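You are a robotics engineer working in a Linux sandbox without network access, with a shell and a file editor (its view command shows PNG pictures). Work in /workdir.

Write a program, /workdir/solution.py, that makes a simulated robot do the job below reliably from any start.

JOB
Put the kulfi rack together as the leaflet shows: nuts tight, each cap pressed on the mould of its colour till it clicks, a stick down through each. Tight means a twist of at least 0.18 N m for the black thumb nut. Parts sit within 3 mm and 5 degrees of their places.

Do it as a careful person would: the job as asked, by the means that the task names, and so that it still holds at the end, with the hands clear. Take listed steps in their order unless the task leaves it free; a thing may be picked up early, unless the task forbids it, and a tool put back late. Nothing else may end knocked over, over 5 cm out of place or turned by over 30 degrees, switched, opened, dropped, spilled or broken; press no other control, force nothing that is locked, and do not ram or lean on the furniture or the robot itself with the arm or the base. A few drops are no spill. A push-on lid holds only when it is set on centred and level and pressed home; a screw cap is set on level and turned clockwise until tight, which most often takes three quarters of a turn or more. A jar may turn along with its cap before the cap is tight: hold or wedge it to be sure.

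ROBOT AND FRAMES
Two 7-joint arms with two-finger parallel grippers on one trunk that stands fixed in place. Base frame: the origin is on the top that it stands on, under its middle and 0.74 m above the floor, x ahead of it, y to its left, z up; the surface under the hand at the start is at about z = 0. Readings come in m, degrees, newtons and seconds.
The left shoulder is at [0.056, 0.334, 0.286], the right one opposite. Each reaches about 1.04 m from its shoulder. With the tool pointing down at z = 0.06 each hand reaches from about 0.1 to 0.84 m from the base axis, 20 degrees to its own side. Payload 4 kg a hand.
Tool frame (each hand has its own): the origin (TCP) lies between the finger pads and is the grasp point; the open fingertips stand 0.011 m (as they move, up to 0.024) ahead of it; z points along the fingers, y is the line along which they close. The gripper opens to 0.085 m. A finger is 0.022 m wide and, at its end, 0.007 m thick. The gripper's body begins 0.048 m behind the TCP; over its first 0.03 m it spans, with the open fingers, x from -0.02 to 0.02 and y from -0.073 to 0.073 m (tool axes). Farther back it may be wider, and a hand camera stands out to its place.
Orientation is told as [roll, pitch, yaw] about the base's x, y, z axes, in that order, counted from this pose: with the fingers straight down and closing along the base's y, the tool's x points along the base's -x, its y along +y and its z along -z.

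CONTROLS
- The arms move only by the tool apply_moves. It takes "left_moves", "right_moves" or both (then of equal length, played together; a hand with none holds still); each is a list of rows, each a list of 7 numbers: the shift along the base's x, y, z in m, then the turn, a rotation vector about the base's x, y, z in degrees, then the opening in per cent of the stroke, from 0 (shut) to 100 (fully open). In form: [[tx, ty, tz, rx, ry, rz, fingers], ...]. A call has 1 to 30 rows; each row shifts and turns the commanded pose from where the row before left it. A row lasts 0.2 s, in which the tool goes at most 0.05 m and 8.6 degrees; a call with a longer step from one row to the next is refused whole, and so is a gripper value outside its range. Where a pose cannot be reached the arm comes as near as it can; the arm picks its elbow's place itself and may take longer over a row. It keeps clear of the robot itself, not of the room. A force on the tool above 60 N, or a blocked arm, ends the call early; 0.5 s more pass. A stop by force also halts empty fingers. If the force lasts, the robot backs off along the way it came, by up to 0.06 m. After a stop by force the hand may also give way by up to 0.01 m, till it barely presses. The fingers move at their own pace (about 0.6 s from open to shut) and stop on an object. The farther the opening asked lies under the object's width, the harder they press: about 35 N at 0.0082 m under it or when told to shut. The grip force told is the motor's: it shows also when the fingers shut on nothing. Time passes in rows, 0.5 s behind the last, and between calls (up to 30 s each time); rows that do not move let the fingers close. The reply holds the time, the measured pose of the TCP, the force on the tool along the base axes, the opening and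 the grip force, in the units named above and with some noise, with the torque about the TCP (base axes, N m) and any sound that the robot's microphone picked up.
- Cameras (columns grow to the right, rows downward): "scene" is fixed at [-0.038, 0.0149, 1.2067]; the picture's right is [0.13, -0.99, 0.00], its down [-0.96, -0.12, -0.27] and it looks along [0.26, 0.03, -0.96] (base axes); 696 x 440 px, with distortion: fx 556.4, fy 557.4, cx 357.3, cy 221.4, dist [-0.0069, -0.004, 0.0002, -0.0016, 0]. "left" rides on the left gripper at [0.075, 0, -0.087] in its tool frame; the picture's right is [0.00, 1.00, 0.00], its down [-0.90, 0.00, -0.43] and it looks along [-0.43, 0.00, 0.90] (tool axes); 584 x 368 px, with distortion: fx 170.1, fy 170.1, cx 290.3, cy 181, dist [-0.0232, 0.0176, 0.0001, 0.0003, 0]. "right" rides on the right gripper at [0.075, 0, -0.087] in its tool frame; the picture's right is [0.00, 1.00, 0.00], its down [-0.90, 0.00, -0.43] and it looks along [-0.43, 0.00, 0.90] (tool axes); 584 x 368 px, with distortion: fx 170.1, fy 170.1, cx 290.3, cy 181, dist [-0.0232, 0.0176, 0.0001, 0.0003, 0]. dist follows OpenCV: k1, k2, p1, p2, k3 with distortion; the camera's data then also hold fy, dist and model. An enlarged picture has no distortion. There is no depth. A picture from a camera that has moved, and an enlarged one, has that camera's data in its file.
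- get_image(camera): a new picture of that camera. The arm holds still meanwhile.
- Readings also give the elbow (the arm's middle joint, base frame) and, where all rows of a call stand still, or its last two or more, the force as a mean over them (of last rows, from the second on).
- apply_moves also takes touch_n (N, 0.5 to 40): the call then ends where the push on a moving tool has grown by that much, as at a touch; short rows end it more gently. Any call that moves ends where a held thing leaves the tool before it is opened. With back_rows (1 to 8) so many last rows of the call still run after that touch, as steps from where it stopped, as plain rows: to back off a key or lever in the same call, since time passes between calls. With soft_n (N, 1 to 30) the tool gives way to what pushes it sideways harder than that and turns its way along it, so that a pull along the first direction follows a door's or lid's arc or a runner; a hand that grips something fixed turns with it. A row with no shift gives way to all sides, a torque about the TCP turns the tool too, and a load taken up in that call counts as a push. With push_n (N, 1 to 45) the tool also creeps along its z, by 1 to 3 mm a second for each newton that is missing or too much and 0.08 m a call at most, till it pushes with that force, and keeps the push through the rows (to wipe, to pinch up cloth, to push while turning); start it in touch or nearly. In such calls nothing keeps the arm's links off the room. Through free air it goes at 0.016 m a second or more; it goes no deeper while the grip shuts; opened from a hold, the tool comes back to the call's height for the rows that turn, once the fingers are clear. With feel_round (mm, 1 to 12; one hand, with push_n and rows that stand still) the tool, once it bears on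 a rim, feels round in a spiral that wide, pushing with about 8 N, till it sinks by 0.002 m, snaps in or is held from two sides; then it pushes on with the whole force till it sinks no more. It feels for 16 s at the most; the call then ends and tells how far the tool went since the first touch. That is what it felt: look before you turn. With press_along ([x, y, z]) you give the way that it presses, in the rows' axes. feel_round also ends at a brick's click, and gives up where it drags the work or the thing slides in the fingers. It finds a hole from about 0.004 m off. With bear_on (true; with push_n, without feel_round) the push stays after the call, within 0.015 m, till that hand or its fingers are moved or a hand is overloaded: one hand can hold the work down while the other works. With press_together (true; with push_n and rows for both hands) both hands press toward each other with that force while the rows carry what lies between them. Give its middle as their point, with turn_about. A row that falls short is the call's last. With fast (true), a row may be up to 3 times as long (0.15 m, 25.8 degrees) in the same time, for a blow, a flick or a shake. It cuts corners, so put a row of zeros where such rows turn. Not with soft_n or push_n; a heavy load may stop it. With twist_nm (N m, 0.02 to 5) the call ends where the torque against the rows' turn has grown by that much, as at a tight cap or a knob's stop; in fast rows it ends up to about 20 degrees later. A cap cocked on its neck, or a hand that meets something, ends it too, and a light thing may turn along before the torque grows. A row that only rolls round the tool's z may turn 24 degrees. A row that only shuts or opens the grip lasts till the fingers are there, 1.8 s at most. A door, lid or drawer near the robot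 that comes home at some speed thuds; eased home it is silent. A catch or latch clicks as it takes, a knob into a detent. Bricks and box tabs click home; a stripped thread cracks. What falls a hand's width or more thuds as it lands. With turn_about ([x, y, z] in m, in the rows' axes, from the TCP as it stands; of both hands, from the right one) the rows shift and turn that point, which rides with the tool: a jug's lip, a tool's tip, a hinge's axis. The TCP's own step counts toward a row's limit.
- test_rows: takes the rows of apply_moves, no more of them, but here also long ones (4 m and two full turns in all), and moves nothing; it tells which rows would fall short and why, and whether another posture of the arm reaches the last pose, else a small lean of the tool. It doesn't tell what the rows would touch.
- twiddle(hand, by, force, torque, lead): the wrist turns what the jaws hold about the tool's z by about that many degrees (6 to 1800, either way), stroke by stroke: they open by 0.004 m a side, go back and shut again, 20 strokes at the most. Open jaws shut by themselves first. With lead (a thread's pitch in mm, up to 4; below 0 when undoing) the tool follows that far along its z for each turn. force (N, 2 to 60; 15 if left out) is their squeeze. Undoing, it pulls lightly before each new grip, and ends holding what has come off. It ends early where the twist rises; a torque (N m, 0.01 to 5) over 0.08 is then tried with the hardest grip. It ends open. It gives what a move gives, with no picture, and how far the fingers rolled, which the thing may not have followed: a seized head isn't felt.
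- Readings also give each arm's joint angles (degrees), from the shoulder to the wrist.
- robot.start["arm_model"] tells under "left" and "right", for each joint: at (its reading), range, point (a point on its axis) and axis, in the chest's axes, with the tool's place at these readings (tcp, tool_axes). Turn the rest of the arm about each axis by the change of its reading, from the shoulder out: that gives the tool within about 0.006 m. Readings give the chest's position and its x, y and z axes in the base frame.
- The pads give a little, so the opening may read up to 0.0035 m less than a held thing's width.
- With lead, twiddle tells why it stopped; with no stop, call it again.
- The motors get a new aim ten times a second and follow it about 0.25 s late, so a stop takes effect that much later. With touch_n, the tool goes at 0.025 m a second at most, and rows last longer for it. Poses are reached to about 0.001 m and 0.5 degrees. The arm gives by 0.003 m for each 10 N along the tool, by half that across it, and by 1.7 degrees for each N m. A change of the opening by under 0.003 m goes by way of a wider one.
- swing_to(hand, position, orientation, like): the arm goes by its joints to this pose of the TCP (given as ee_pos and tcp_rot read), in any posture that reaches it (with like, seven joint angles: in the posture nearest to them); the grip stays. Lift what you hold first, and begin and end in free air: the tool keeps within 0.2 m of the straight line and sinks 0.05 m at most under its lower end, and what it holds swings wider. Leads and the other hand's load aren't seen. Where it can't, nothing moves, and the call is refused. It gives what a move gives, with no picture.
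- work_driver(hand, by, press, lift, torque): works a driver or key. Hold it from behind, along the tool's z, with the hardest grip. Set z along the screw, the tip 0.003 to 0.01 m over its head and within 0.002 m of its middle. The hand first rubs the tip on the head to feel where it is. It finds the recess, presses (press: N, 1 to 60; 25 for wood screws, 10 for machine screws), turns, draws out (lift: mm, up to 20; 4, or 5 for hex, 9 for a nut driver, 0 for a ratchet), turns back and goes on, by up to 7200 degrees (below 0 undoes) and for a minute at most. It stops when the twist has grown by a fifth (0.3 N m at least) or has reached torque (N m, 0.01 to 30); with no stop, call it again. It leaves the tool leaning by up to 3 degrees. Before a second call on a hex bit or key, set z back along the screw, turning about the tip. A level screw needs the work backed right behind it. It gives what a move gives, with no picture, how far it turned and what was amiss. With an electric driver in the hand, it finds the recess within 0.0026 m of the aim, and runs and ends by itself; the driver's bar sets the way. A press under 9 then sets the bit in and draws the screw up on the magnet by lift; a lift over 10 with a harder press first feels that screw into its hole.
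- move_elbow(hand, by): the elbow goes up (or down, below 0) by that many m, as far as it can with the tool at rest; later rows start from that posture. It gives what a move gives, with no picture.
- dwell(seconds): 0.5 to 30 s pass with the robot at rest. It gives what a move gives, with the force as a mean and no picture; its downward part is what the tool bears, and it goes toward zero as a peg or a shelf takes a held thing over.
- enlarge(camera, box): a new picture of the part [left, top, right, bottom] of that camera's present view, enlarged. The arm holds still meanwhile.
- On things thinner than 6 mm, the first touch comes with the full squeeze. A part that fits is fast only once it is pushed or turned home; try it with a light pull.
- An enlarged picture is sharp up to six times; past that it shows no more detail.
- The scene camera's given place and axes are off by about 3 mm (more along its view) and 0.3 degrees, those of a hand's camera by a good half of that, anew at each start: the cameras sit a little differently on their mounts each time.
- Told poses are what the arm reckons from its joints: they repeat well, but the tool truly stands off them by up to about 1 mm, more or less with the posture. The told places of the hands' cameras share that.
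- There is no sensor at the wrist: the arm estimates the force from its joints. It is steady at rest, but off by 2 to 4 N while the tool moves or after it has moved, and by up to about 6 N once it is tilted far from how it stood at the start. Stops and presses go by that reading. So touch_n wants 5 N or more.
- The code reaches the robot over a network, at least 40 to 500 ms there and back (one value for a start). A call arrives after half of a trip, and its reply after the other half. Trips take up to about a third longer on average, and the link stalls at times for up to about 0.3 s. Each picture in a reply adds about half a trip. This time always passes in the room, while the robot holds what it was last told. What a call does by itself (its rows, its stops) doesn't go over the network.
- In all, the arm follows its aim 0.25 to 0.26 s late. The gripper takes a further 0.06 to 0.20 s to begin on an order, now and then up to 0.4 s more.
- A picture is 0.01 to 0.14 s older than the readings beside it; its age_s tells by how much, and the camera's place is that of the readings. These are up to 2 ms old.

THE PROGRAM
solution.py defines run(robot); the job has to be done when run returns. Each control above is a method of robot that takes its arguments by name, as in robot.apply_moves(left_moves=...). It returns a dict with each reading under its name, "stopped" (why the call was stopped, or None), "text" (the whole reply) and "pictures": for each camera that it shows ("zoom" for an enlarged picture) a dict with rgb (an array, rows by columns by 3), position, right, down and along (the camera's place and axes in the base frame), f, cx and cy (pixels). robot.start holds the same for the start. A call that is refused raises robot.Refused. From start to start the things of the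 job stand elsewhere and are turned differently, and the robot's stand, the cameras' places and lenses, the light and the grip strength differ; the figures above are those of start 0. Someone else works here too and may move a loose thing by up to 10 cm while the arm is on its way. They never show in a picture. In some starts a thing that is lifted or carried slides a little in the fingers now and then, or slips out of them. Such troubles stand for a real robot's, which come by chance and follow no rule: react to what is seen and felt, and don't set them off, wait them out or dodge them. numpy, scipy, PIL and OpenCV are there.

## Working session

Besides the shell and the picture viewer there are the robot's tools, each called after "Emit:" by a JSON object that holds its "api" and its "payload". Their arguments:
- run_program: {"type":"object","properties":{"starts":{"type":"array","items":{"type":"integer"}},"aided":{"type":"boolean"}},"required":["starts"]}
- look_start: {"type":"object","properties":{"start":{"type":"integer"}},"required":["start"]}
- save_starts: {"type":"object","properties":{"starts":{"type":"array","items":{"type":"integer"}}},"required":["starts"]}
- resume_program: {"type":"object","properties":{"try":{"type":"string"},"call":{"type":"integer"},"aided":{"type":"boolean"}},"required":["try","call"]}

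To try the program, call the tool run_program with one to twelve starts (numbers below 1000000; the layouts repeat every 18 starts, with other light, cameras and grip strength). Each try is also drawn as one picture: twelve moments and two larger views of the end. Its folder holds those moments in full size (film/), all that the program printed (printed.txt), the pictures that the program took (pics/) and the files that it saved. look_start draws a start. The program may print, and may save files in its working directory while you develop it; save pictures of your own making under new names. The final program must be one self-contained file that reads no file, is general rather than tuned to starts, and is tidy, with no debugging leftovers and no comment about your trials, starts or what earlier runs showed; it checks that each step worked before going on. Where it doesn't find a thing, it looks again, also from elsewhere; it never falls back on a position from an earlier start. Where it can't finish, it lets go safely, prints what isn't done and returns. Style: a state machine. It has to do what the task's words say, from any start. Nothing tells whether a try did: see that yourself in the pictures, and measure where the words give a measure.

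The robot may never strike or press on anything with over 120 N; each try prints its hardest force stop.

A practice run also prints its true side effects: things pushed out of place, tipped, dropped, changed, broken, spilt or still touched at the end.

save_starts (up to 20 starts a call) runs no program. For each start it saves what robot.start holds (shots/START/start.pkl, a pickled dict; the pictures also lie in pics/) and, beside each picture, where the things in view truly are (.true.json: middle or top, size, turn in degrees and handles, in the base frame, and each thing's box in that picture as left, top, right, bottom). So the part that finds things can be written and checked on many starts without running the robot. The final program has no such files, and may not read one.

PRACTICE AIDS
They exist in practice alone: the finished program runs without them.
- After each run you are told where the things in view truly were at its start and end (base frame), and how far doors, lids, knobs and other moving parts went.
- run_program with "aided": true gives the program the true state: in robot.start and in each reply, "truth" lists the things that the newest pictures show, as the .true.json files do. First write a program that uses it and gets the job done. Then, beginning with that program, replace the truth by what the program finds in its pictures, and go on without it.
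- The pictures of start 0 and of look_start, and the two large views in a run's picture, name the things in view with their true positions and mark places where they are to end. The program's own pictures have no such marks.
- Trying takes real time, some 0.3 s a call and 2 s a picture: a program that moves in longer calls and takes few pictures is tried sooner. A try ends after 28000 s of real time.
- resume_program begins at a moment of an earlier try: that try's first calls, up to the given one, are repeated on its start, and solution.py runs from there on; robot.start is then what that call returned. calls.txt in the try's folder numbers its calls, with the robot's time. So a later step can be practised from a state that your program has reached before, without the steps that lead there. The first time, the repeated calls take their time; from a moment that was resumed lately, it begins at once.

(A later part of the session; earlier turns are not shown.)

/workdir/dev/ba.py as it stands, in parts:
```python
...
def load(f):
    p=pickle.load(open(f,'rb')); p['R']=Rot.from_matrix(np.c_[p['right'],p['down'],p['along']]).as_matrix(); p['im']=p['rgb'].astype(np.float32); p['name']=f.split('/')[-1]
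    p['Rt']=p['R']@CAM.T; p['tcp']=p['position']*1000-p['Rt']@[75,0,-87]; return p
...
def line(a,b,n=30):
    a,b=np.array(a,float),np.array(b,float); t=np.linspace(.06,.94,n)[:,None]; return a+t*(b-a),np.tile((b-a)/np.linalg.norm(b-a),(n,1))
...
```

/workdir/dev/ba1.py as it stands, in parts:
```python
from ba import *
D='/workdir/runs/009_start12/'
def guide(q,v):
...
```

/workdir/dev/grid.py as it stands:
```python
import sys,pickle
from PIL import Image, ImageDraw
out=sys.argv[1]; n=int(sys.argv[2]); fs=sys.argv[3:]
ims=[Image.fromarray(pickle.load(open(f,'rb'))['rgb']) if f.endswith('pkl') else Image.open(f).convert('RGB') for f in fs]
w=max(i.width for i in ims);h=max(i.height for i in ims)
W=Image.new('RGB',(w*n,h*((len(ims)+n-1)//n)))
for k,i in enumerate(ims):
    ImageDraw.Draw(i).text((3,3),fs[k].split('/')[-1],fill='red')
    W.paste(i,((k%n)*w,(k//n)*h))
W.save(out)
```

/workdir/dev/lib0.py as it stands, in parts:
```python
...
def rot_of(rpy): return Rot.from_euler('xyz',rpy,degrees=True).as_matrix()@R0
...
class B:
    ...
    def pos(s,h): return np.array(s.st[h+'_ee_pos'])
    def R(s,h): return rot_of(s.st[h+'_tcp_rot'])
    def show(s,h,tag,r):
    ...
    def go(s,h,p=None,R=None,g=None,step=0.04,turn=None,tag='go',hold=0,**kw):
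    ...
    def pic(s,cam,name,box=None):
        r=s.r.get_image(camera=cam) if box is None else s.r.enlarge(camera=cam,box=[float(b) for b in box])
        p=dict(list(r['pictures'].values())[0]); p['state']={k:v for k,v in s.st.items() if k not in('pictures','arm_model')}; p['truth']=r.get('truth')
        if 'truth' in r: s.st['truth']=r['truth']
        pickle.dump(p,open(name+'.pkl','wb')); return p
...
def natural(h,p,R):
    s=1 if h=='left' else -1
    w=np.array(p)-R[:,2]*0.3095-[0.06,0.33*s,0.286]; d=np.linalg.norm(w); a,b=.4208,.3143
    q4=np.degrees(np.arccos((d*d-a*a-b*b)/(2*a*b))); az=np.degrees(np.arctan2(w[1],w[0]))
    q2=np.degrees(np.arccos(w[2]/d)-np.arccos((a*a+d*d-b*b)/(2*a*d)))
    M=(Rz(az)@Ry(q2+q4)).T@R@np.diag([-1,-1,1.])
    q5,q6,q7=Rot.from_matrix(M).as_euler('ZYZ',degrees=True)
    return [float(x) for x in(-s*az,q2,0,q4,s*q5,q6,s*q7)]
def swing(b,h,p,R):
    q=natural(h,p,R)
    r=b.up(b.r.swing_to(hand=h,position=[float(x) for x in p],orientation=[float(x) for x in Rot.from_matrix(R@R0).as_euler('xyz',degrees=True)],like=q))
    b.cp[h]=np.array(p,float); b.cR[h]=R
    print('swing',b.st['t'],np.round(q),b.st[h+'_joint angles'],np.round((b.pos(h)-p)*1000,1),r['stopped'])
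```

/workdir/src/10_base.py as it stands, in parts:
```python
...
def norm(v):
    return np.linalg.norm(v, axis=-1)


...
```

View /workdir/dev/g.png

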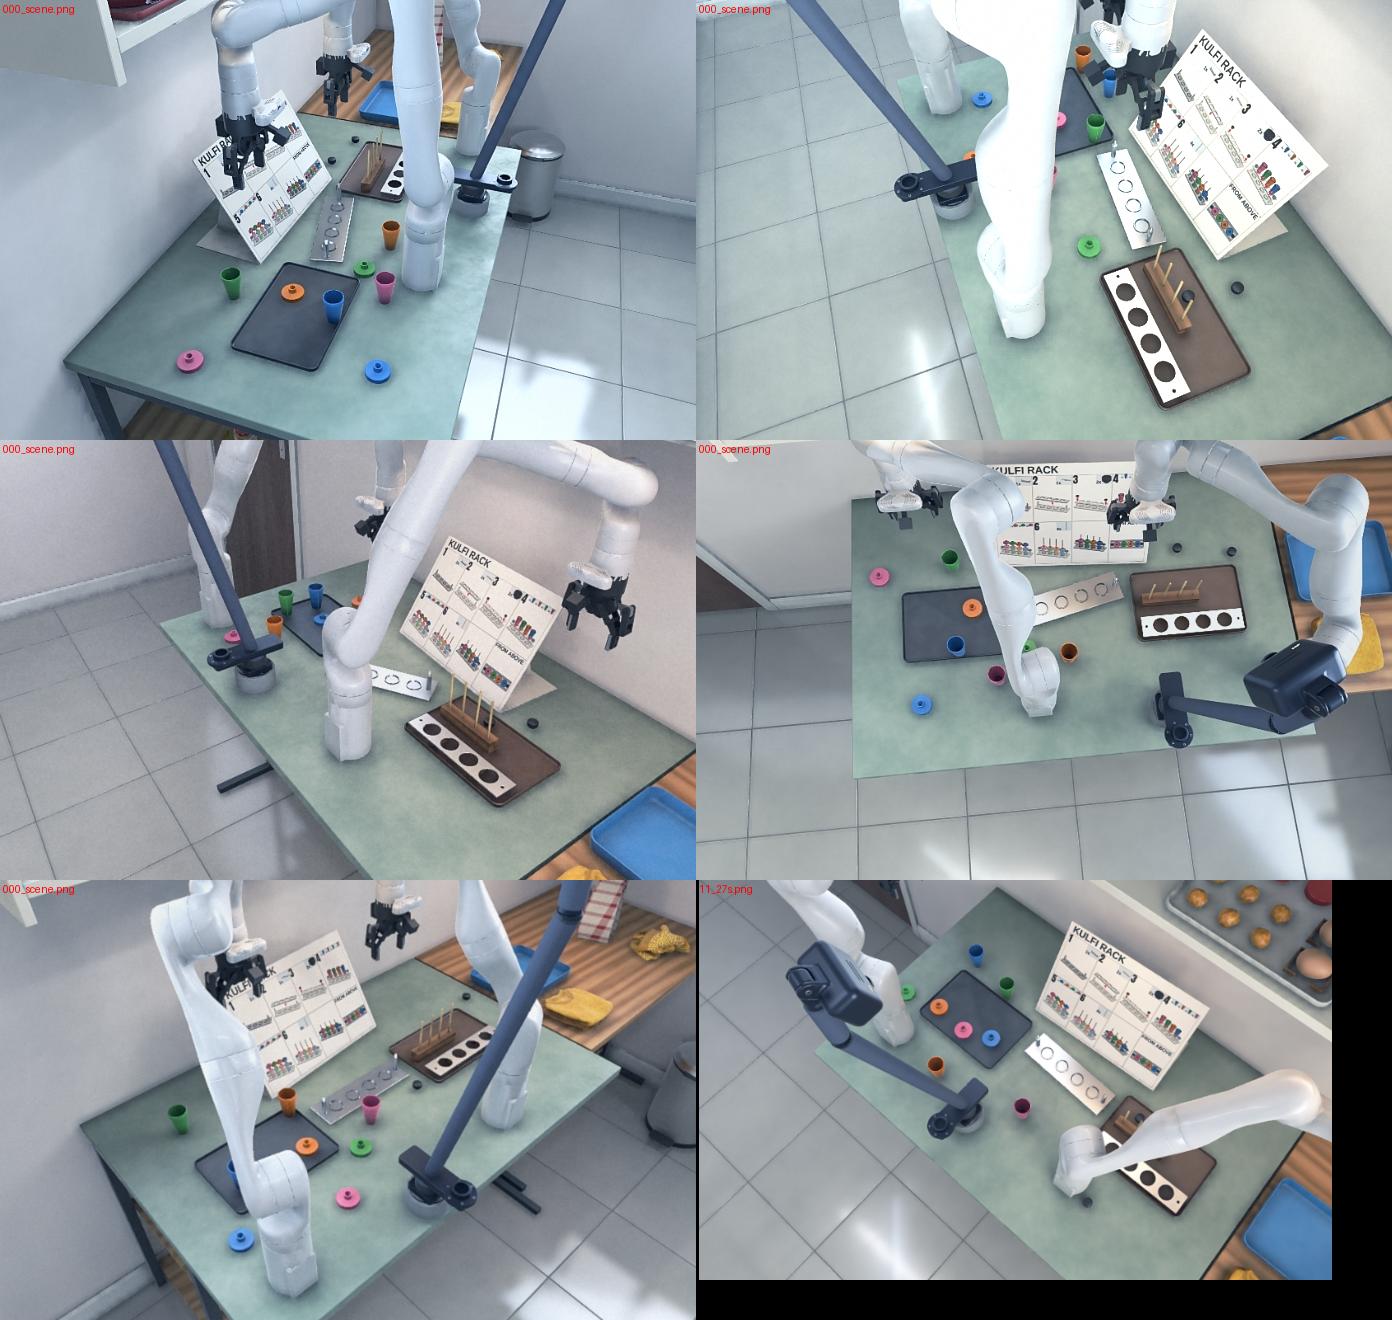

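```bash
cd /workdir && cat > dev/room.py <<'EOF'
def run(robot):
    b=B(robot)
    for h,s in(('left',1),('right',-1)):
        p=b.pos(h); b.go(h,[.3,p[1],p[2]])
    b.go('left',[.33,.33,.2])
    b.go('right',[.3,-.15,.26])
    h='right'
    # fingers along +y, camera underneath
    def ax(d):
        z=np.array(d,float); z/=np.linalg.norm(z); x=np.array([0,0,-1.]); x-=z*(x@z); x/=np.linalg.norm(x); return np.c_[x,np.cross(z,x),z]
    for k,(p,d) in enumerate((([.3,-.2,.52],[0,1,0]),([.25,-.4,.35],[.3,1,0]),([.35,-.6,.35],[1,.2,0]),([.35,-.75,.35],[1,-.4,0]))):
        try: swing(b,h,np.array(p),ax(d))
        except Exception as e: print('refused',e); continue
        b.pic(h,f'r{k}',[0,0,584,368])
EOF
cat dev/lib0.py dev/room.py > solution.py; python3 - <<'EOF'
exec(open('/workdir/dev/lib0.py').read())
def ax(d):
    z=np.array(d,float); z/=np.linalg.norm(z); x=np.array([0,0,-1.]); x-=z*(x@z); x/=np.linalg.norm(x); return np.c_[x,np.cross(z,x),z]
for p,d in (([.3,-.2,.52],[0,1,0]),([.25,-.4,.35],[.3,1,0]),([.35,-.6,.35],[1,.2,0]),([.35,-.75,.35],[1,-.4,0])): print(np.round(natural('right',p,ax(d))))
import pickle
d=pickle.load(open('/workdir/shots/0/start.pkl','rb')); print(d['arm_model']['right'])
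EOF
```

```text
[-37.   6.   0. 120. -66. 119. -48.]
[-75.  35.   0. 119. -35. 112. -15.]
[-92.  32.   0. 128. -77.  95. -20.]
[ -90.   30.    0.  132. -111.   83.  -16.]
{'at': [0.06, 21.7, -39.22, 86.64, 13.89, 76.61, 139.48], 'range': [[-175.0, 175.0], [-126.0, 126.0], [-175.0, 175.0], [2.0, 145.0], [-175.0, 175.0], [-117.0, 117.0], [-175.0, 175.0]], 'point': [[0.06, -0.33, -0.1283], [0.06, -0.3354, 0.0], [0.1378, -0.3417, 0.1955], [0.2119, -0.3366, 0.3925], [0.3622, -0.2, 0.3457], [0.4405, -0.1329, 0.3212], [0.4403, -0.1327, 0.1537]], 'axis': [[0.0, 0.0, 1.0], [-0.0011, 1.0, 0.0], [-0.3698, -0.0004, -0.9291], [-0.5883, 0.7741, 0.2338], [-0.7396, -0.632, 0.2316], [-0.6496, 0.7603, 0.0003], [0.0002, -0.0002, 1.0]], 'slides': [False, False, False, False, False, False, False], 'tcp': [0.4403, -0.1327, 0.0117], 'tool_axes': [[-1.0, 0.0001, 0.0002], [0.0001, 1.0, 0.0002], [-0.0002, 0.0002, -1.0]]}
```

```bash
cd /workdir && sed -i 's/enumerate(((\[.3,-.2,.52\],\[0,1,0\]),/enumerate((/; s/(\[.35,-.6,.35\],\[1,.2,0\]),/([.3,-.25,.4],[0,1,-.3]),([.35,-.6,.35],[1,.2,0]),/' dev/room.py && sed -i "s/b.go('left',\[.33,.33,.2\])/b.go('left',[.3,.3,.14]); b.go('left',[.25,.55,.14],down(60))/" dev/room.py && cat dev/room.py && cat dev/lib0.py dev/room.py > solution.py
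```

```text
def run(robot):
    b=B(robot)
    for h,s in(('left',1),('right',-1)):
        p=b.pos(h); b.go(h,[.3,p[1],p[2]])
    b.go('left',[.3,.3,.14]); b.go('left',[.25,.55,.14],down(60))
    b.go('right',[.3,-.15,.26])
    h='right'
    # fingers along +y, camera underneath
    def ax(d):
        z=np.array(d,float); z/=np.linalg.norm(z); x=np.array([0,0,-1.]); x-=z*(x@z); x/=np.linalg.norm(x); return np.c_[x,np.cross(z,x),z]
    for k,(p,d) in enumerate((([.25,-.4,.35],[.3,1,0]),([.3,-.25,.4],[0,1,-.3]),([.35,-.6,.35],[1,.2,0]),([.35,-.75,.35],[1,-.4,0]))):
        try: swing(b,h,np.array(p),ax(d))
        except Exception as e: print('refused',e); continue
        b.pic(h,f'r{k}',[0,0,584,368])
```

Emit:
{"api": "run_program", "payload": {"starts": [11], "aided": true}}

```text
start 11: the program ran to its end; ended at 28 s after 13 calls; force stops 0; side effects: none; picture: runs/017_start11/film.png
truly, at the start (base frame, m): kulfi rack base middle [0.284, -0.136, 0.031], turned -93.0 degrees; holed guide middle [0.182, -0.453, 0.022], turned -89.0 degrees; pink kulfi mould middle [0.104, -0.114, 0.035], turned -114.0 degrees; bamboo stick middle [0.255, -0.342, 0.069], turned -89.0 degrees; green kulfi mould middle [0.358, 0.167, 0.035], turned -5.0 degrees; bamboo stick middle [0.255, -0.381, 0.069], turned -89.0 degrees; orange kulfi mould middle [0.04, 0.143, 0.035], turned -122.0 degrees; bamboo stick middle [0.259, -0.423, 0.069], turned -89.0 degrees; blue kulfi mould middle [0.382, 0.311, 0.035], turned -135.0 degrees; bamboo stick middle [0.256, -0.462, 0.069], turned -89.0 degrees; black thumb nut middle [0.304, -0.368, 0.013], turned 112.0 degrees; black thumb nut middle [0.032, -0.402, 0.009], turned -169.0 degrees; pink mould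 cap middle [0.183, 0.182, 0.016], turned 92.0 degrees; green mould cap middle [0.164, 0.401, 0.012], turned -92.0 degrees; orange mould cap middle [0.192, 0.29, 0.016], turned -90.0 degrees; blue mould cap middle [0.216, 0.103, 0.016], turned 31.0 degrees
truly, at the end (base frame, m): kulfi rack base middle [0.284, -0.136, 0.031], turned -93.0 degrees; holed guide middle [0.182, -0.453, 0.022], turned -89.0 degrees; pink kulfi mould middle [0.104, -0.114, 0.035], turned -114.0 degrees; bamboo stick middle [0.255, -0.342, 0.069], turned -89.0 degrees; green kulfi mould middle [0.358, 0.167, 0.035], turned -5.0 degrees; bamboo stick middle [0.255, -0.381, 0.069], turned -89.0 degrees; orange kulfi mould middle [0.04, 0.143, 0.035], turned -122.0 degrees; bamboo stick middle [0.259, -0.423, 0.069], turned -89.0 degrees; blue kulfi mould middle [0.382, 0.311, 0.035], turned -135.0 degrees; bamboo stick middle [0.256, -0.462, 0.069], turned -89.0 degrees; black thumb nut middle [0.304, -0.368, 0.013], turned 112.0 degrees; black thumb nut middle [0.032, -0.402, 0.009], turned -169.0 degrees; pink mould cap middle [0.183, 0.182, 0.016], turned 92.0 degrees; green mould cap middle [0.164, 0.401, 0.012], turned -92.0 degrees; orange mould cap middle [0.192, 0.29, 0.016], turned -90.0 degrees; blue mould cap middle [0.216, 0.103, 0.016], turned 31.0 degrees
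go t 1.6 [0.3002, 0.049, 0.2178] [0.0, -0.1, 0.1] F [0.2, -0.1, 0.2] T [0.08, 0.11, -0.12] w 0.0852 0.1 []
go t 3.2 [0.2997, -0.3968, 0.2426] [0.1, -0.3, 0.1] F [-0.3, 0.1, 1.3] T [0.13, -0.14, -0.01] w 0.0852 0.1 []
go t 5.4 [0.2997, 0.2993, 0.1391] [-0.1, 0.0, 0.2] F [-1.7, -0.9, -0.7] T [0.02, -0.27, 0.02] w 0.0852 0.0 []
go t 8.4 [0.251, 0.549, 0.1397] [-0.2, 0.1, 60.1] F [-0.9, -0.6, -0.5] T [-0.04, -0.27, 0.22] w 0.0852 0.1 []
go t 10.6 [0.2986, -0.1502, 0.2592] [-0.1, 0.0, 0.1] F [0.7, -0.3, 2.9] T [0.11, 0.01, -0.17] w 0.0852 0.0 []
swing 19.1 [-75.  35.   0. 119. -35. 112. -15.] [-73.4, 34.8, 1.9, 118.8, -34.7, 112.9, -13.6] [-0.2  0.1 -0.1] None
swing 21.9 [-42.  12.   0. 119. -48. 107. -35.] [-41.8, 12.1, 0.5, 119.5, -47.8, 107.1, -35.3] [-0.2  0.   0.1] None
swing 25.2 [-92.  32.   0. 128. -77.  95. -20.] [-91.2, 31.4, 1.8, 128.0, -77.2, 95.6, -19.8] [-0.2  0.   0. ] None
swing 28.0 [ -90.   30.    0.  132. -111.   83.  -16.] [-88.0, 29.8, 2.2, 132.5, -111.0, 84.3, -16.8] [0.2 0.1 0.3] None
```

```bash
cd /workdir && python3 dev/grid.py dev/g.png 2 runs/017_start11/r?.pkl
```

```text
(no output)
```

View /workdir/dev/g.png

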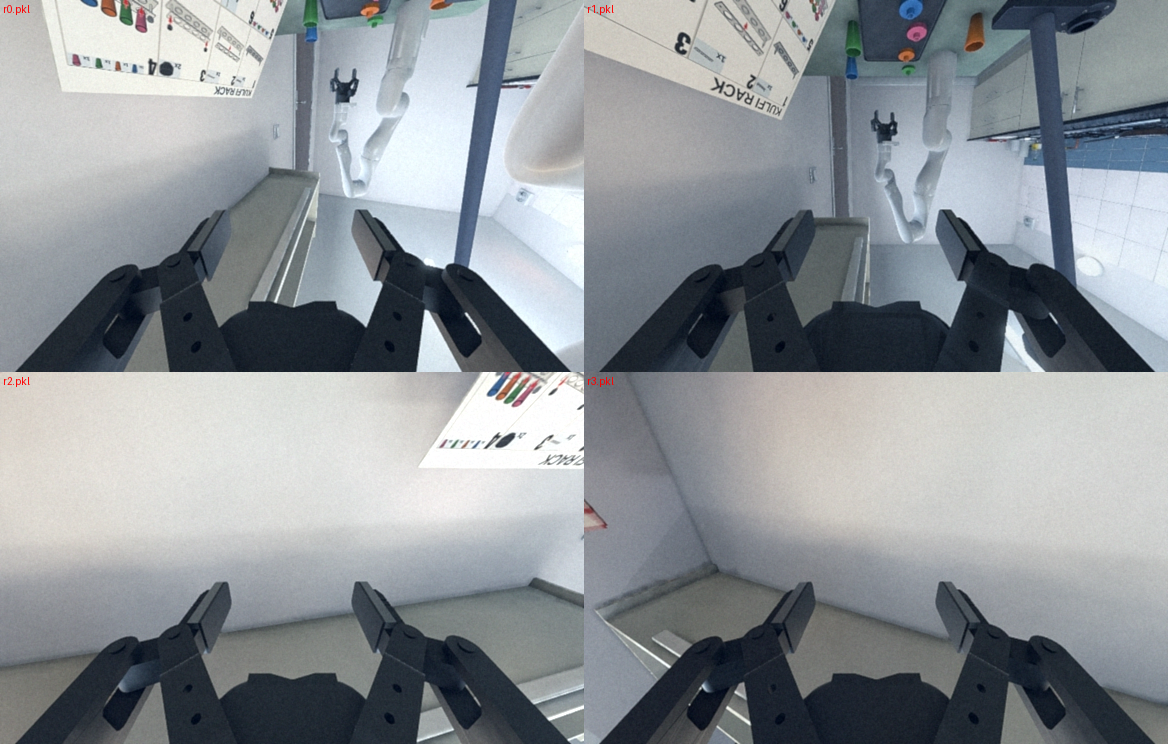

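```bash
cd /workdir && python3 - <<'EOF'
import pickle,numpy as np
P=[pickle.load(open(f'runs/017_start11/r{k}.pkl','rb')) for k in range(4)]
def ray(k,u,v):
    p=P[k]; d=np.array(p['along'])+np.array(p['right'])*(u-p['cx'])/p['f']+np.array(p['down'])*(v-p['cy'])/p['f']; return np.array(p['position']),d/np.linalg.norm(d)
def tri(*rs):
    A=sum(np.eye(3)-np.outer(d,d) for o,d in rs); b=sum((np.eye(3)-np.outer(d,d))@o for o,d in rs); x=np.linalg.solve(A,b); return np.round(x,3),[round(np.linalg.norm(np.cross(x-o,d)),3) for o,d in rs]
w=tri(ray(0,270,168),ray(2,531,206)); print('wall corner',w)
print('front',tri(ray(0,320,173),ray(1,284,217)))
for k,u,v in((0,320,173),(1,284,217),(0,316,178),(0,270,176),(0,308,185),(0,280,295),(0,297,300),(1,270,236),(1,270,300),(1,282,224)):
    o,d=ray(k,u,v); print(k,u,v,'on end plane',np.round(o+d*(w[0][1]-o[1])/d[1],3))
for k,u,v in((2,0,293),(2,500,216),(3,136,198),(3,584,328),(3,132,191)):
    o,d=ray(k,u,v); print(k,u,v,'on wall',np.round(o+d*(w[0][0]-o[0])/d[0],3))
EOF
python3 - <<'EOF'
import json,numpy as np
for s in range(18):
    T={}
    for ss in (s,s+18):
      for c in('scene','left','right'):
        t=json.load(open(f'/workdir/shots/{ss}/pics/000_{c}.true.json'))
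        for x in (t['things'] if isinstance(t,dict) else t): T[x['name']]=x
    print(s,[(n[:12],T[n]['centre'],T[n].get('yaw')) for n in T if 'leaf' in n or 'basket' in n or 'table' in n or 'shelf' in n])
EOF
```

```text
wall corner (array([0.692, 0.571, 0.7  ]), [np.float64(0.003), np.float64(0.003)])
front (array([0.332, 0.516, 0.674]), [np.float64(0.004), np.float64(0.004)])
0 320 173 on end plane [0.336 0.571 0.699]
1 284 217 on end plane [0.336 0.571 0.691]
0 316 178 on end plane [0.36  0.571 0.738]
0 270 176 on end plane [0.693 0.571 0.765]
0 308 185 on end plane [0.412 0.571 0.798]
0 280 295 on end plane [0.653 0.571 2.135]
0 297 300 on end plane [0.466 0.571 2.131]
1 270 236 on end plane [0.417 0.571 0.804]
1 270 300 on end plane [0.425 0.571 1.221]
1 282 224 on end plane [0.348 0.571 0.732]
2 0 293 on wall [ 0.692 -1.313  0.731]
2 500 216 on wall [0.692 0.408 0.728]
3 136 198 on wall [ 0.692 -1.754  0.728]
3 584 328 on wall [ 0.692 -0.198  0.719]
3 132 191 on wall [ 0.692 -1.762  0.689]
0 []
1 []
2 []
3 []
4 [('leaflet', [0.544, -0.14, 0.133], -91.0)]
5 []
6 []
7 []
8 []
9 []
10 []
11 []
12 []
13 []
14 []
15 [('leaflet', [0.566, -0.064, 0.133], -95.0)]
16 []
17 []
```

```bash
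cd /workdir && python3 - <<'EOF'
import pickle,numpy as np,cv2
tiles=[]
for s in range(18):
    res=0.005; xs=np.arange(0.9,-0.25,-res); ys=np.arange(1.0,-1.0,-res)
    G=np.stack(np.meshgrid(xs,ys,indexing='ij'),-1); G=np.concatenate([G,0*G[...,:1]],-1)
    acc=np.zeros(G.shape[:2],bool)
    for ss in(s,s+18):
        d=pickle.load(open(f'shots/{ss}/start.pkl','rb'))
        for c,p in d['pictures'].items():
            C=np.array([p['right'],p['down'],p['along']]); v=(G-p['position'])@C.T
            uv,_=cv2.projectPoints(v.reshape(-1,3),np.zeros(3),np.zeros(3),np.array([[p['f'],0,p['cx']],[0,p.get('fy',p['f']),p['cy']],[0,0,1]]),np.array(p.get('dist',[0]*5),float))
            uv=uv.reshape(*G.shape[:2],2).astype(np.float32); uv[(v[...,2]<0.05)|(np.hypot(v[...,0],v[...,1])>2.2*v[...,2])]=-5
            im=cv2.remap(cv2.blur(p['rgb'],(3,3)),uv[...,0],uv[...,1],cv2.INTER_LINEAR).astype(float)+1
            g=im[...,1]*2/(im[...,0]+im[...,2])
            acc|=(g>1.07)&(im[...,1]>im[...,0]*1.03)&(im[...,1]>40)&(im[...,1]>im[...,2]*.95)
    m=cv2.morphologyEx(acc.astype(np.uint8),cv2.MORPH_OPEN,np.ones((5,5)))
    n,l,st,_=cv2.connectedComponentsWithStats(m); m=l==1+np.argmax(st[1:,4])
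    r=cv2.minAreaRect(G[m][:,:2].astype(np.float32)); b=cv2.boxPoints(r); b=b[np.argsort(-b[:,0])]
    print(s,np.round(r[1],3),np.round(b[:2][np.argsort(b[:2,1])],3).tolist())
EOF
```

```text
0 [1.195 0.78 ] [[0.7350000143051147, -0.6299999952316284], [0.7350000143051147, 0.5649999976158142]]
1 [0.29  0.115] [[0.07500000298023224, 0.375], [0.07500000298023224, 0.6650000214576721]]
2 [0.162 0.243] [[0.5350000262260437, -0.6449999809265137], [0.656000018119812, -0.5370000004768372]]
3 [1.045 0.52 ] [[0.42500001192092896, -0.22499999403953552], [0.42500001192092896, 0.8199999928474426]]
4 [0.958 0.418] [[0.5910000205039978, -0.4950000047683716], [0.753000020980835, 0.4490000009536743]]
5 [0.565 0.27 ] [[0.22499999403953552, 0.004999999888241291], [0.22499999403953552, 0.5699999928474426]]
6 [0.57  0.164] [[-0.07800000160932541, -0.041999999433755875], [0.05999999865889549, 0.5109999775886536]]
7 [0.142 0.241] [[0.18700000643730164, 0.11400000005960464], [0.19699999690055847, 0.25600001215934753]]
8 [0.49  0.205] [[0.2800000011920929, -0.7300000190734863], [0.2800000011920929, -0.23999999463558197]]
9 [0.055 0.085] [[0.20999999344348907, 0.4050000011920929], [0.20999999344348907, 0.49000000953674316]]
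10 [0.915 0.795] [[0.75, -0.7300000190734863], [0.75, 0.1850000023841858]]
11 [0.677 0.401] [[0.6389999985694885, -0.7329999804496765], [0.652999997138977, -0.0560000017285347]]
12 [1.13  0.355] [[0.3050000071525574, -0.5550000071525574], [0.3050000071525574, 0.574999988079071]]
13 [0.362 1.197] [[0.3100000023841858, -0.7289999723434448], [0.30000001192092896, 0.46799999475479126]]
14 [0.969 0.429] [[0.3179999887943268, -0.49300000071525574], [0.46299999952316284, 0.4650000035762787]]
15 [0.475 0.125] [[0.029999999329447746, 0.03500000014901161], [0.029999999329447746, 0.5099999904632568]]
16 [0.707 0.236] [[0.3230000138282776, -0.24699999392032623], [0.34700000286102295, 0.45899999141693115]]
17 [0.295 0.38 ] [[0.5799999833106995, -0.7699999809265137], [0.5799999833106995, -0.4749999940395355]]
```

```bash
cd /workdir && python3 - <<'EOF'
import pickle,numpy as np,cv2
for s in range(18):
    out=[]
    for ss in(s,s+18):
        d=pickle.load(open(f'shots/{ss}/start.pkl','rb'))
        for c in('left','right'):
            p=d['pictures'][c]
            res=0.004; xs=np.arange(0.6,0.85,res); ys=np.arange(-.45,.45,res)+p['position'][1]; ys=ys[ys<.45]
            G=np.stack(np.meshgrid(xs,ys,indexing='ij'),-1); G=np.concatenate([G,0*G[...,:1]],-1)
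            C=np.array([p['right'],p['down'],p['along']]); v=(G-p['position'])@C.T
            uv,_=cv2.projectPoints(v.reshape(-1,3),np.zeros(3),np.zeros(3),np.array([[p['f'],0,p['cx']],[0,p.get('fy',p['f']),p['cy']],[0,0,1]]),np.array(p.get('dist',[0]*5),float))
            uv=uv.reshape(*G.shape[:2],2).astype(np.float32)
            im=cv2.remap(p['rgb'],uv[...,0],uv[...,1],cv2.INTER_LINEAR).astype(float)+1
            g=np.clip(im[2:,:,2]-im[:-2,:,2],0,25).mean(1); k=np.argmax(g); out.append((round(xs[k+1],3),int(g[k])))
    print(s,[(float(a),b) for a,b in out])
EOF
```

```text
0 [(0.744, 13), (0.748, 8), (0.748, 14), (0.748, 8)]
1 [(0.748, 7), (0.744, 8), (0.744, 10), (0.744, 6)]
2 [(0.696, 8), (0.7, 11), (0.7, 10), (0.692, 14)]
3 [(0.7, 9), (0.696, 9), (0.696, 11), (0.696, 9)]
4 [(0.7, 12), (0.696, 14), (0.696, 10), (0.696, 18)]
5 [(0.748, 8), (0.748, 13), (0.752, 7), (0.748, 10)]
6 [(0.648, 22), (0.648, 12), (0.648, 15), (0.604, 8)]
7 [(0.748, 12), (0.748, 9), (0.744, 10), (0.744, 8)]
8 [(0.748, 6), (0.744, 14), (0.744, 14), (0.748, 9)]
9 [(0.744, 9), (0.744, 11), (0.744, 8), (0.748, 17)]
10 [(0.744, 10), (0.692, 7), (0.744, 9), (0.744, 9)]
11 [(0.648, 11), (0.652, 16), (0.644, 11), (0.648, 13)]
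12 [(0.748, 17), (0.74, 8), (0.748, 9), (0.744, 6)]
13 [(0.744, 9), (0.828, 6), (0.748, 14), (0.752, 13)]
14 [(0.744, 12), (0.748, 12), (0.748, 12), (0.744, 7)]
15 [(0.692, 9), (0.692, 13), (0.692, 12), (0.692, 12)]
16 [(0.744, 13), (0.744, 9), (0.748, 9), (0.74, 8)]
17 [(0.688, 6), (0.696, 16), (0.7, 15), (0.692, 10)]
```

```bash
cd /workdir
ls runs/009_start12/*.pkl runs/010_start12/*.pkl runs/012_start12/*.pkl runs/007_start12/*.pkl | sed 's/.*runs.//;s/_start12//;s/.pkl//' | tr '\n' ' '; python3 dev/grid.py dev/g.png 3 runs/012_start12/m?.pkl runs/010_start12/a?.pkl
```

```text
007/a1 007/a2 007/a3 007/a4 007/n0 007/n1 007/n2 007/n3 007/n4 009/b0_a 009/b0_b 009/b1_a 009/b1_b 009/b2_a 009/b2_b 009/b3_a 009/b3_b 009/f_left0_0 009/f_left100_-1 009/f_left100_1 009/f_left50_-1 009/f_left50_1 009/f_right0_0 009/f_right100_-1 009/f_right100_1 009/f_right50_-1 009/f_right50_1 009/g0_a 009/g0_b 009/g1_a 009/g1_b 009/g2_a 009/g2_b 009/g3_a 009/g3_b 009/gp0 009/gp1 009/gp2 009/gp3 009/h0 009/h1 009/n0 009/n1 009/n2 009/n3 009/oi0 009/oi1 009/oi2 009/oi3 009/p0 009/p1 009/p2 009/p3 010/a1 010/a3 010/a4 010/n1 010/n2 012/m1 012/m2 012/m3 012/m4 012/m5 012/m6 
```

View /workdir/dev/g.png

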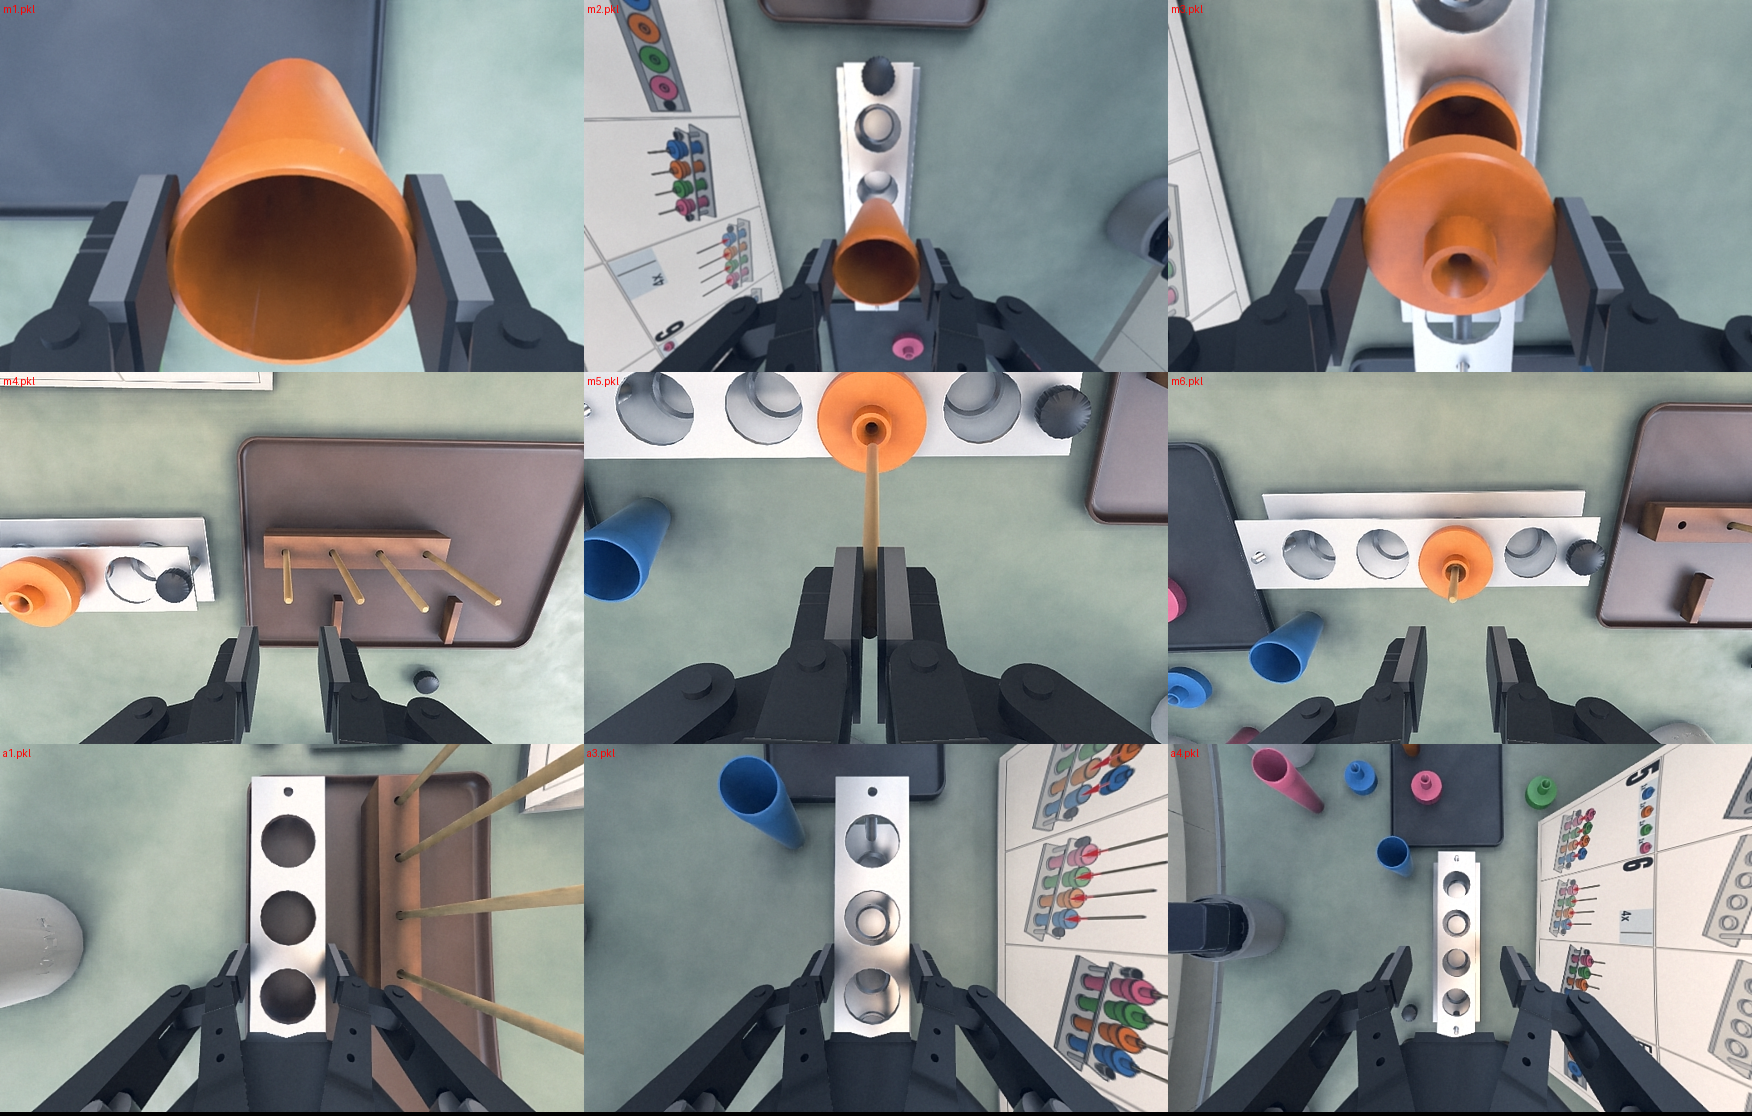

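```bash
cd /workdir && python3 dev/grid.py dev/g.png 3 runs/009_start12/{b0_a,b1_b,p1}.pkl runs/010_start12/n?.pkl runs/016_start3/f_left100_1.pkl runs/016_start6/{s_left0,s_right0,s_right1}.pkl
```

```text
(no output)
```

View /workdir/dev/g.png

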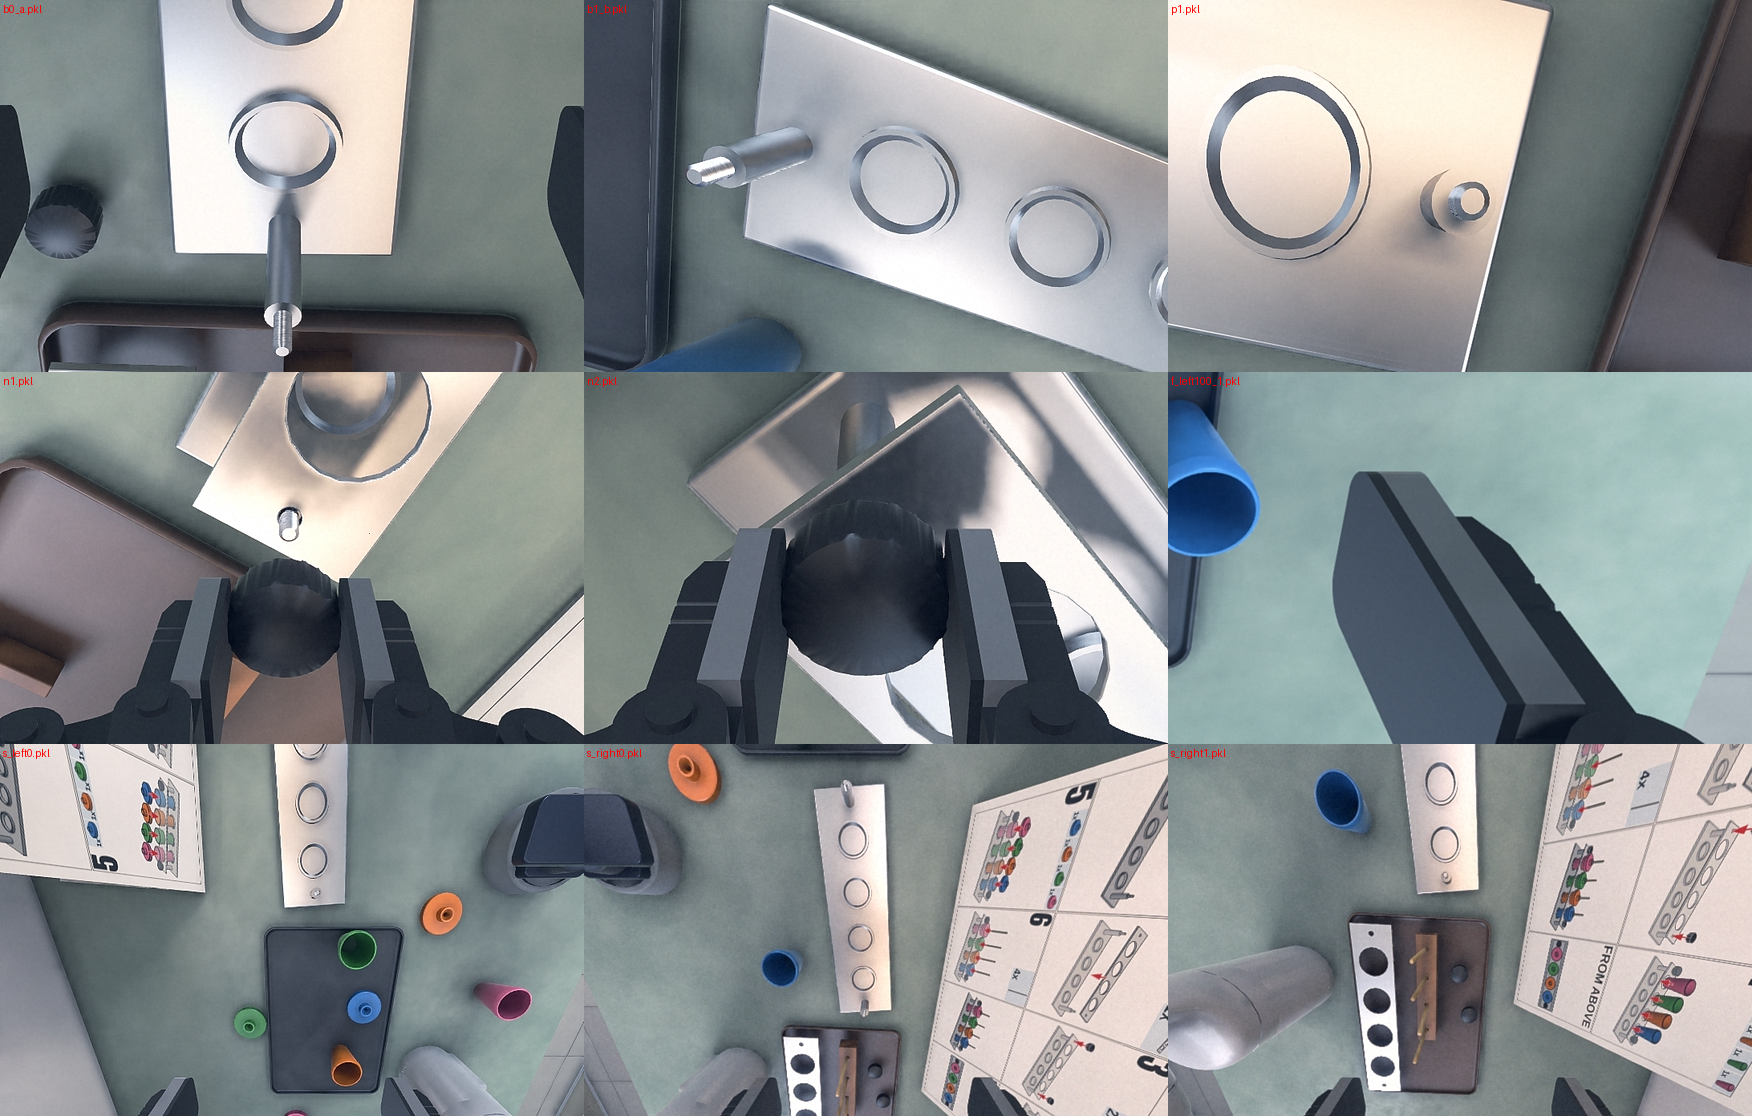

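```bash
cd /workdir && df -h . | tail -1; du -sh runs; cat runs/016_start6/pics/009_zoom.json; python3 - <<'EOF'
import json,numpy as np,pickle,cv2
for s in range(18):
    T={}
    for ss in (s,s+18):
      for c in('scene','left','right'):
        t=json.load(open(f'/workdir/shots/{ss}/pics/000_{c}.true.json'))
        for x in (t['things'] if isinstance(t,dict) else t): T[x['name']]=x
    print(s,[(n[:8],T[n]['centre'][:2],T[n].get('yaw')) for n in T if 'base' in n or 'guide' in n or 'tray' in n])
p=pickle.load(open('runs/016_start6/s_right1.pkl','rb')); print({k:v for k,v in p.items() if k not in('rgb','state','truth')}); t=p['truth']; print(type(t), (t['things'] if isinstance(t,dict) else t)[0])
EOF
```

```text
/dev/vda        252G  1.8G   80G   3% /
248M	runs
{"position": [0.3003, 0.0642, 0.4167], "right": [-1.0, 0.0015, 0.0025], "down": [0.0025, 0.9022, 0.4313], "along": [-0.0016, 0.4313, -0.9023], "f": 1011.3, "cx": 770.5, "cy": -60.7, "age_s": 0.026}0 [('kulfi ra', [0.194, -0.028], -66.0), ('holed gu', [0.275, -0.35], -90.0)]
1 [('kulfi ra', [0.387, 0.063], 92.0), ('holed gu', [0.267, -0.255], -90.0)]
2 [('kulfi ra', [0.303, -0.084], -93.0), ('holed gu', [0.215, -0.399], -95.0)]
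3 [('kulfi ra', [0.328, 0.217], -77.0), ('holed gu', [0.225, -0.1], -90.0)]
4 [('kulfi ra', [0.149, -0.125], -91.0), ('holed gu', [0.231, -0.441], -92.0)]
5 [('kulfi ra', [0.313, 0.079], -180.0), ('holed gu', [0.275, -0.357], -86.0)]
6 [('kulfi ra', [0.276, -0.076], -87.0), ('holed gu', [0.173, -0.391], -93.0)]
7 [('kulfi ra', [0.374, -0.128], -75.0), ('holed gu', [0.275, -0.45], -90.0)]
8 [('kulfi ra', [0.359, -0.12], -91.0), ('holed gu', [0.272, -0.46], -87.0)]
9 [('kulfi ra', [0.35, -0.041], -89.0), ('holed gu', [0.275, -0.35], -90.0)]
10 [('kulfi ra', [0.394, -0.136], -96.0), ('holed gu', [0.275, -0.45], -90.0)]
11 [('kulfi ra', [0.284, -0.136], -93.0), ('holed gu', [0.182, -0.453], -89.0)]
12 [('kulfi ra', [0.354, -0.027], -91.0), ('holed gu', [0.284, -0.347], -92.0)]
13 [('kulfi ra', [0.359, -0.13], -90.0), ('holed gu', [0.275, -0.45], -90.0)]
14 [('kulfi ra', [0.398, -0.144], -89.0), ('holed gu', [0.275, -0.45], -90.0)]
15 [('kulfi ra', [0.334, -0.085], -99.0), ('holed gu', [0.237, -0.404], -92.0)]
16 [('kulfi ra', [0.306, -0.111], -129.0), ('holed gu', [0.275, -0.44], -89.0)]
17 [('kulfi ra', [0.265, -0.175], 121.0), ('holed gu', [0.225, -0.5], -90.0)]
{'position': array([ 0.3012, -0.233 ,  0.4168]), 'right': array([ 1.   ,  0.001, -0.004]), 'down': array([ 0.0025, -0.9012,  0.4334]), 'along': array([-0.0031, -0.4334, -0.9012]), 'f': 271.7, 'cx': 291.9, 'cy': 292.0, 'age_s': 0.046}
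<class 'list'> {'name': 'kulfi rack base', 'centre': [0.276, -0.076, 0.031], 'size': [0.28, 0.084, 0.062], 'yaw': -87.0, 'tilt': 0, 'foot_top_z': [0.0, 0.063]}
```

```bash
cd /workdir && python3 - <<'EOF'
import pickle,numpy as np,cv2
exec(open('dev/lib0.py').read())
# orthographic side/front views of the hand from the scene pictures, in tool axes
out=[]
for n in('h0','h1'):
    p=pickle.load(open(f'runs/009_start12/{n}.pkl','rb')); st=p['state']
    for h in('right',):
        R=rot_of(st[h+'_tcp_rot']); t=np.array(st[h+'_ee_pos']); eye=(np.array(p['position'])-t)@R; print(n,np.round(eye,2),st[h+'_width'])
        a=0 if abs(eye[1])>abs(eye[0]) else 1
        zs=np.arange(-.36,.04,.0005); us=np.arange(-.11,.11,.0005)
        G=np.zeros((len(us),len(zs),3)); G[...,2]=zs[None]; G[...,a]=us[:,None]
        v=(G@R.T+t-p['position'])@np.array([p['right'],p['down'],p['along']]).T
        uv=(v[...,:2]/v[...,2:]*p['f']+[p['cx'],p['cy']]).astype(np.float32)
        im=cv2.remap(p['rgb'],uv[...,0],uv[...,1],cv2.INTER_LINEAR).copy()
        for z in range(-360,40,20): cv2.line(im,((z+360)*2,0),((z+360)*2,440 if z%100==0 else 10),(255,0,0),1); cv2.putText(im,str(z),((z+360)*2,22),0,.33,(255,255,0))
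        for u in range(-100,110,20): cv2.line(im,(0,(u+110)*2),(800 if u%40==0 else 10,(u+110)*2),(255,0,0),1); cv2.putText(im,str(u),(12,(u+110)*2),0,.35,(255,255,0))
        out.append(im)
cv2.imwrite('dev/g.png',np.hstack(out)[...,::-1])
EOF
```

```text
h0 [-0.34 -0.76 -0.13] 0.0848
h1 [-0.77  0.34 -0.13] 0.0848
```

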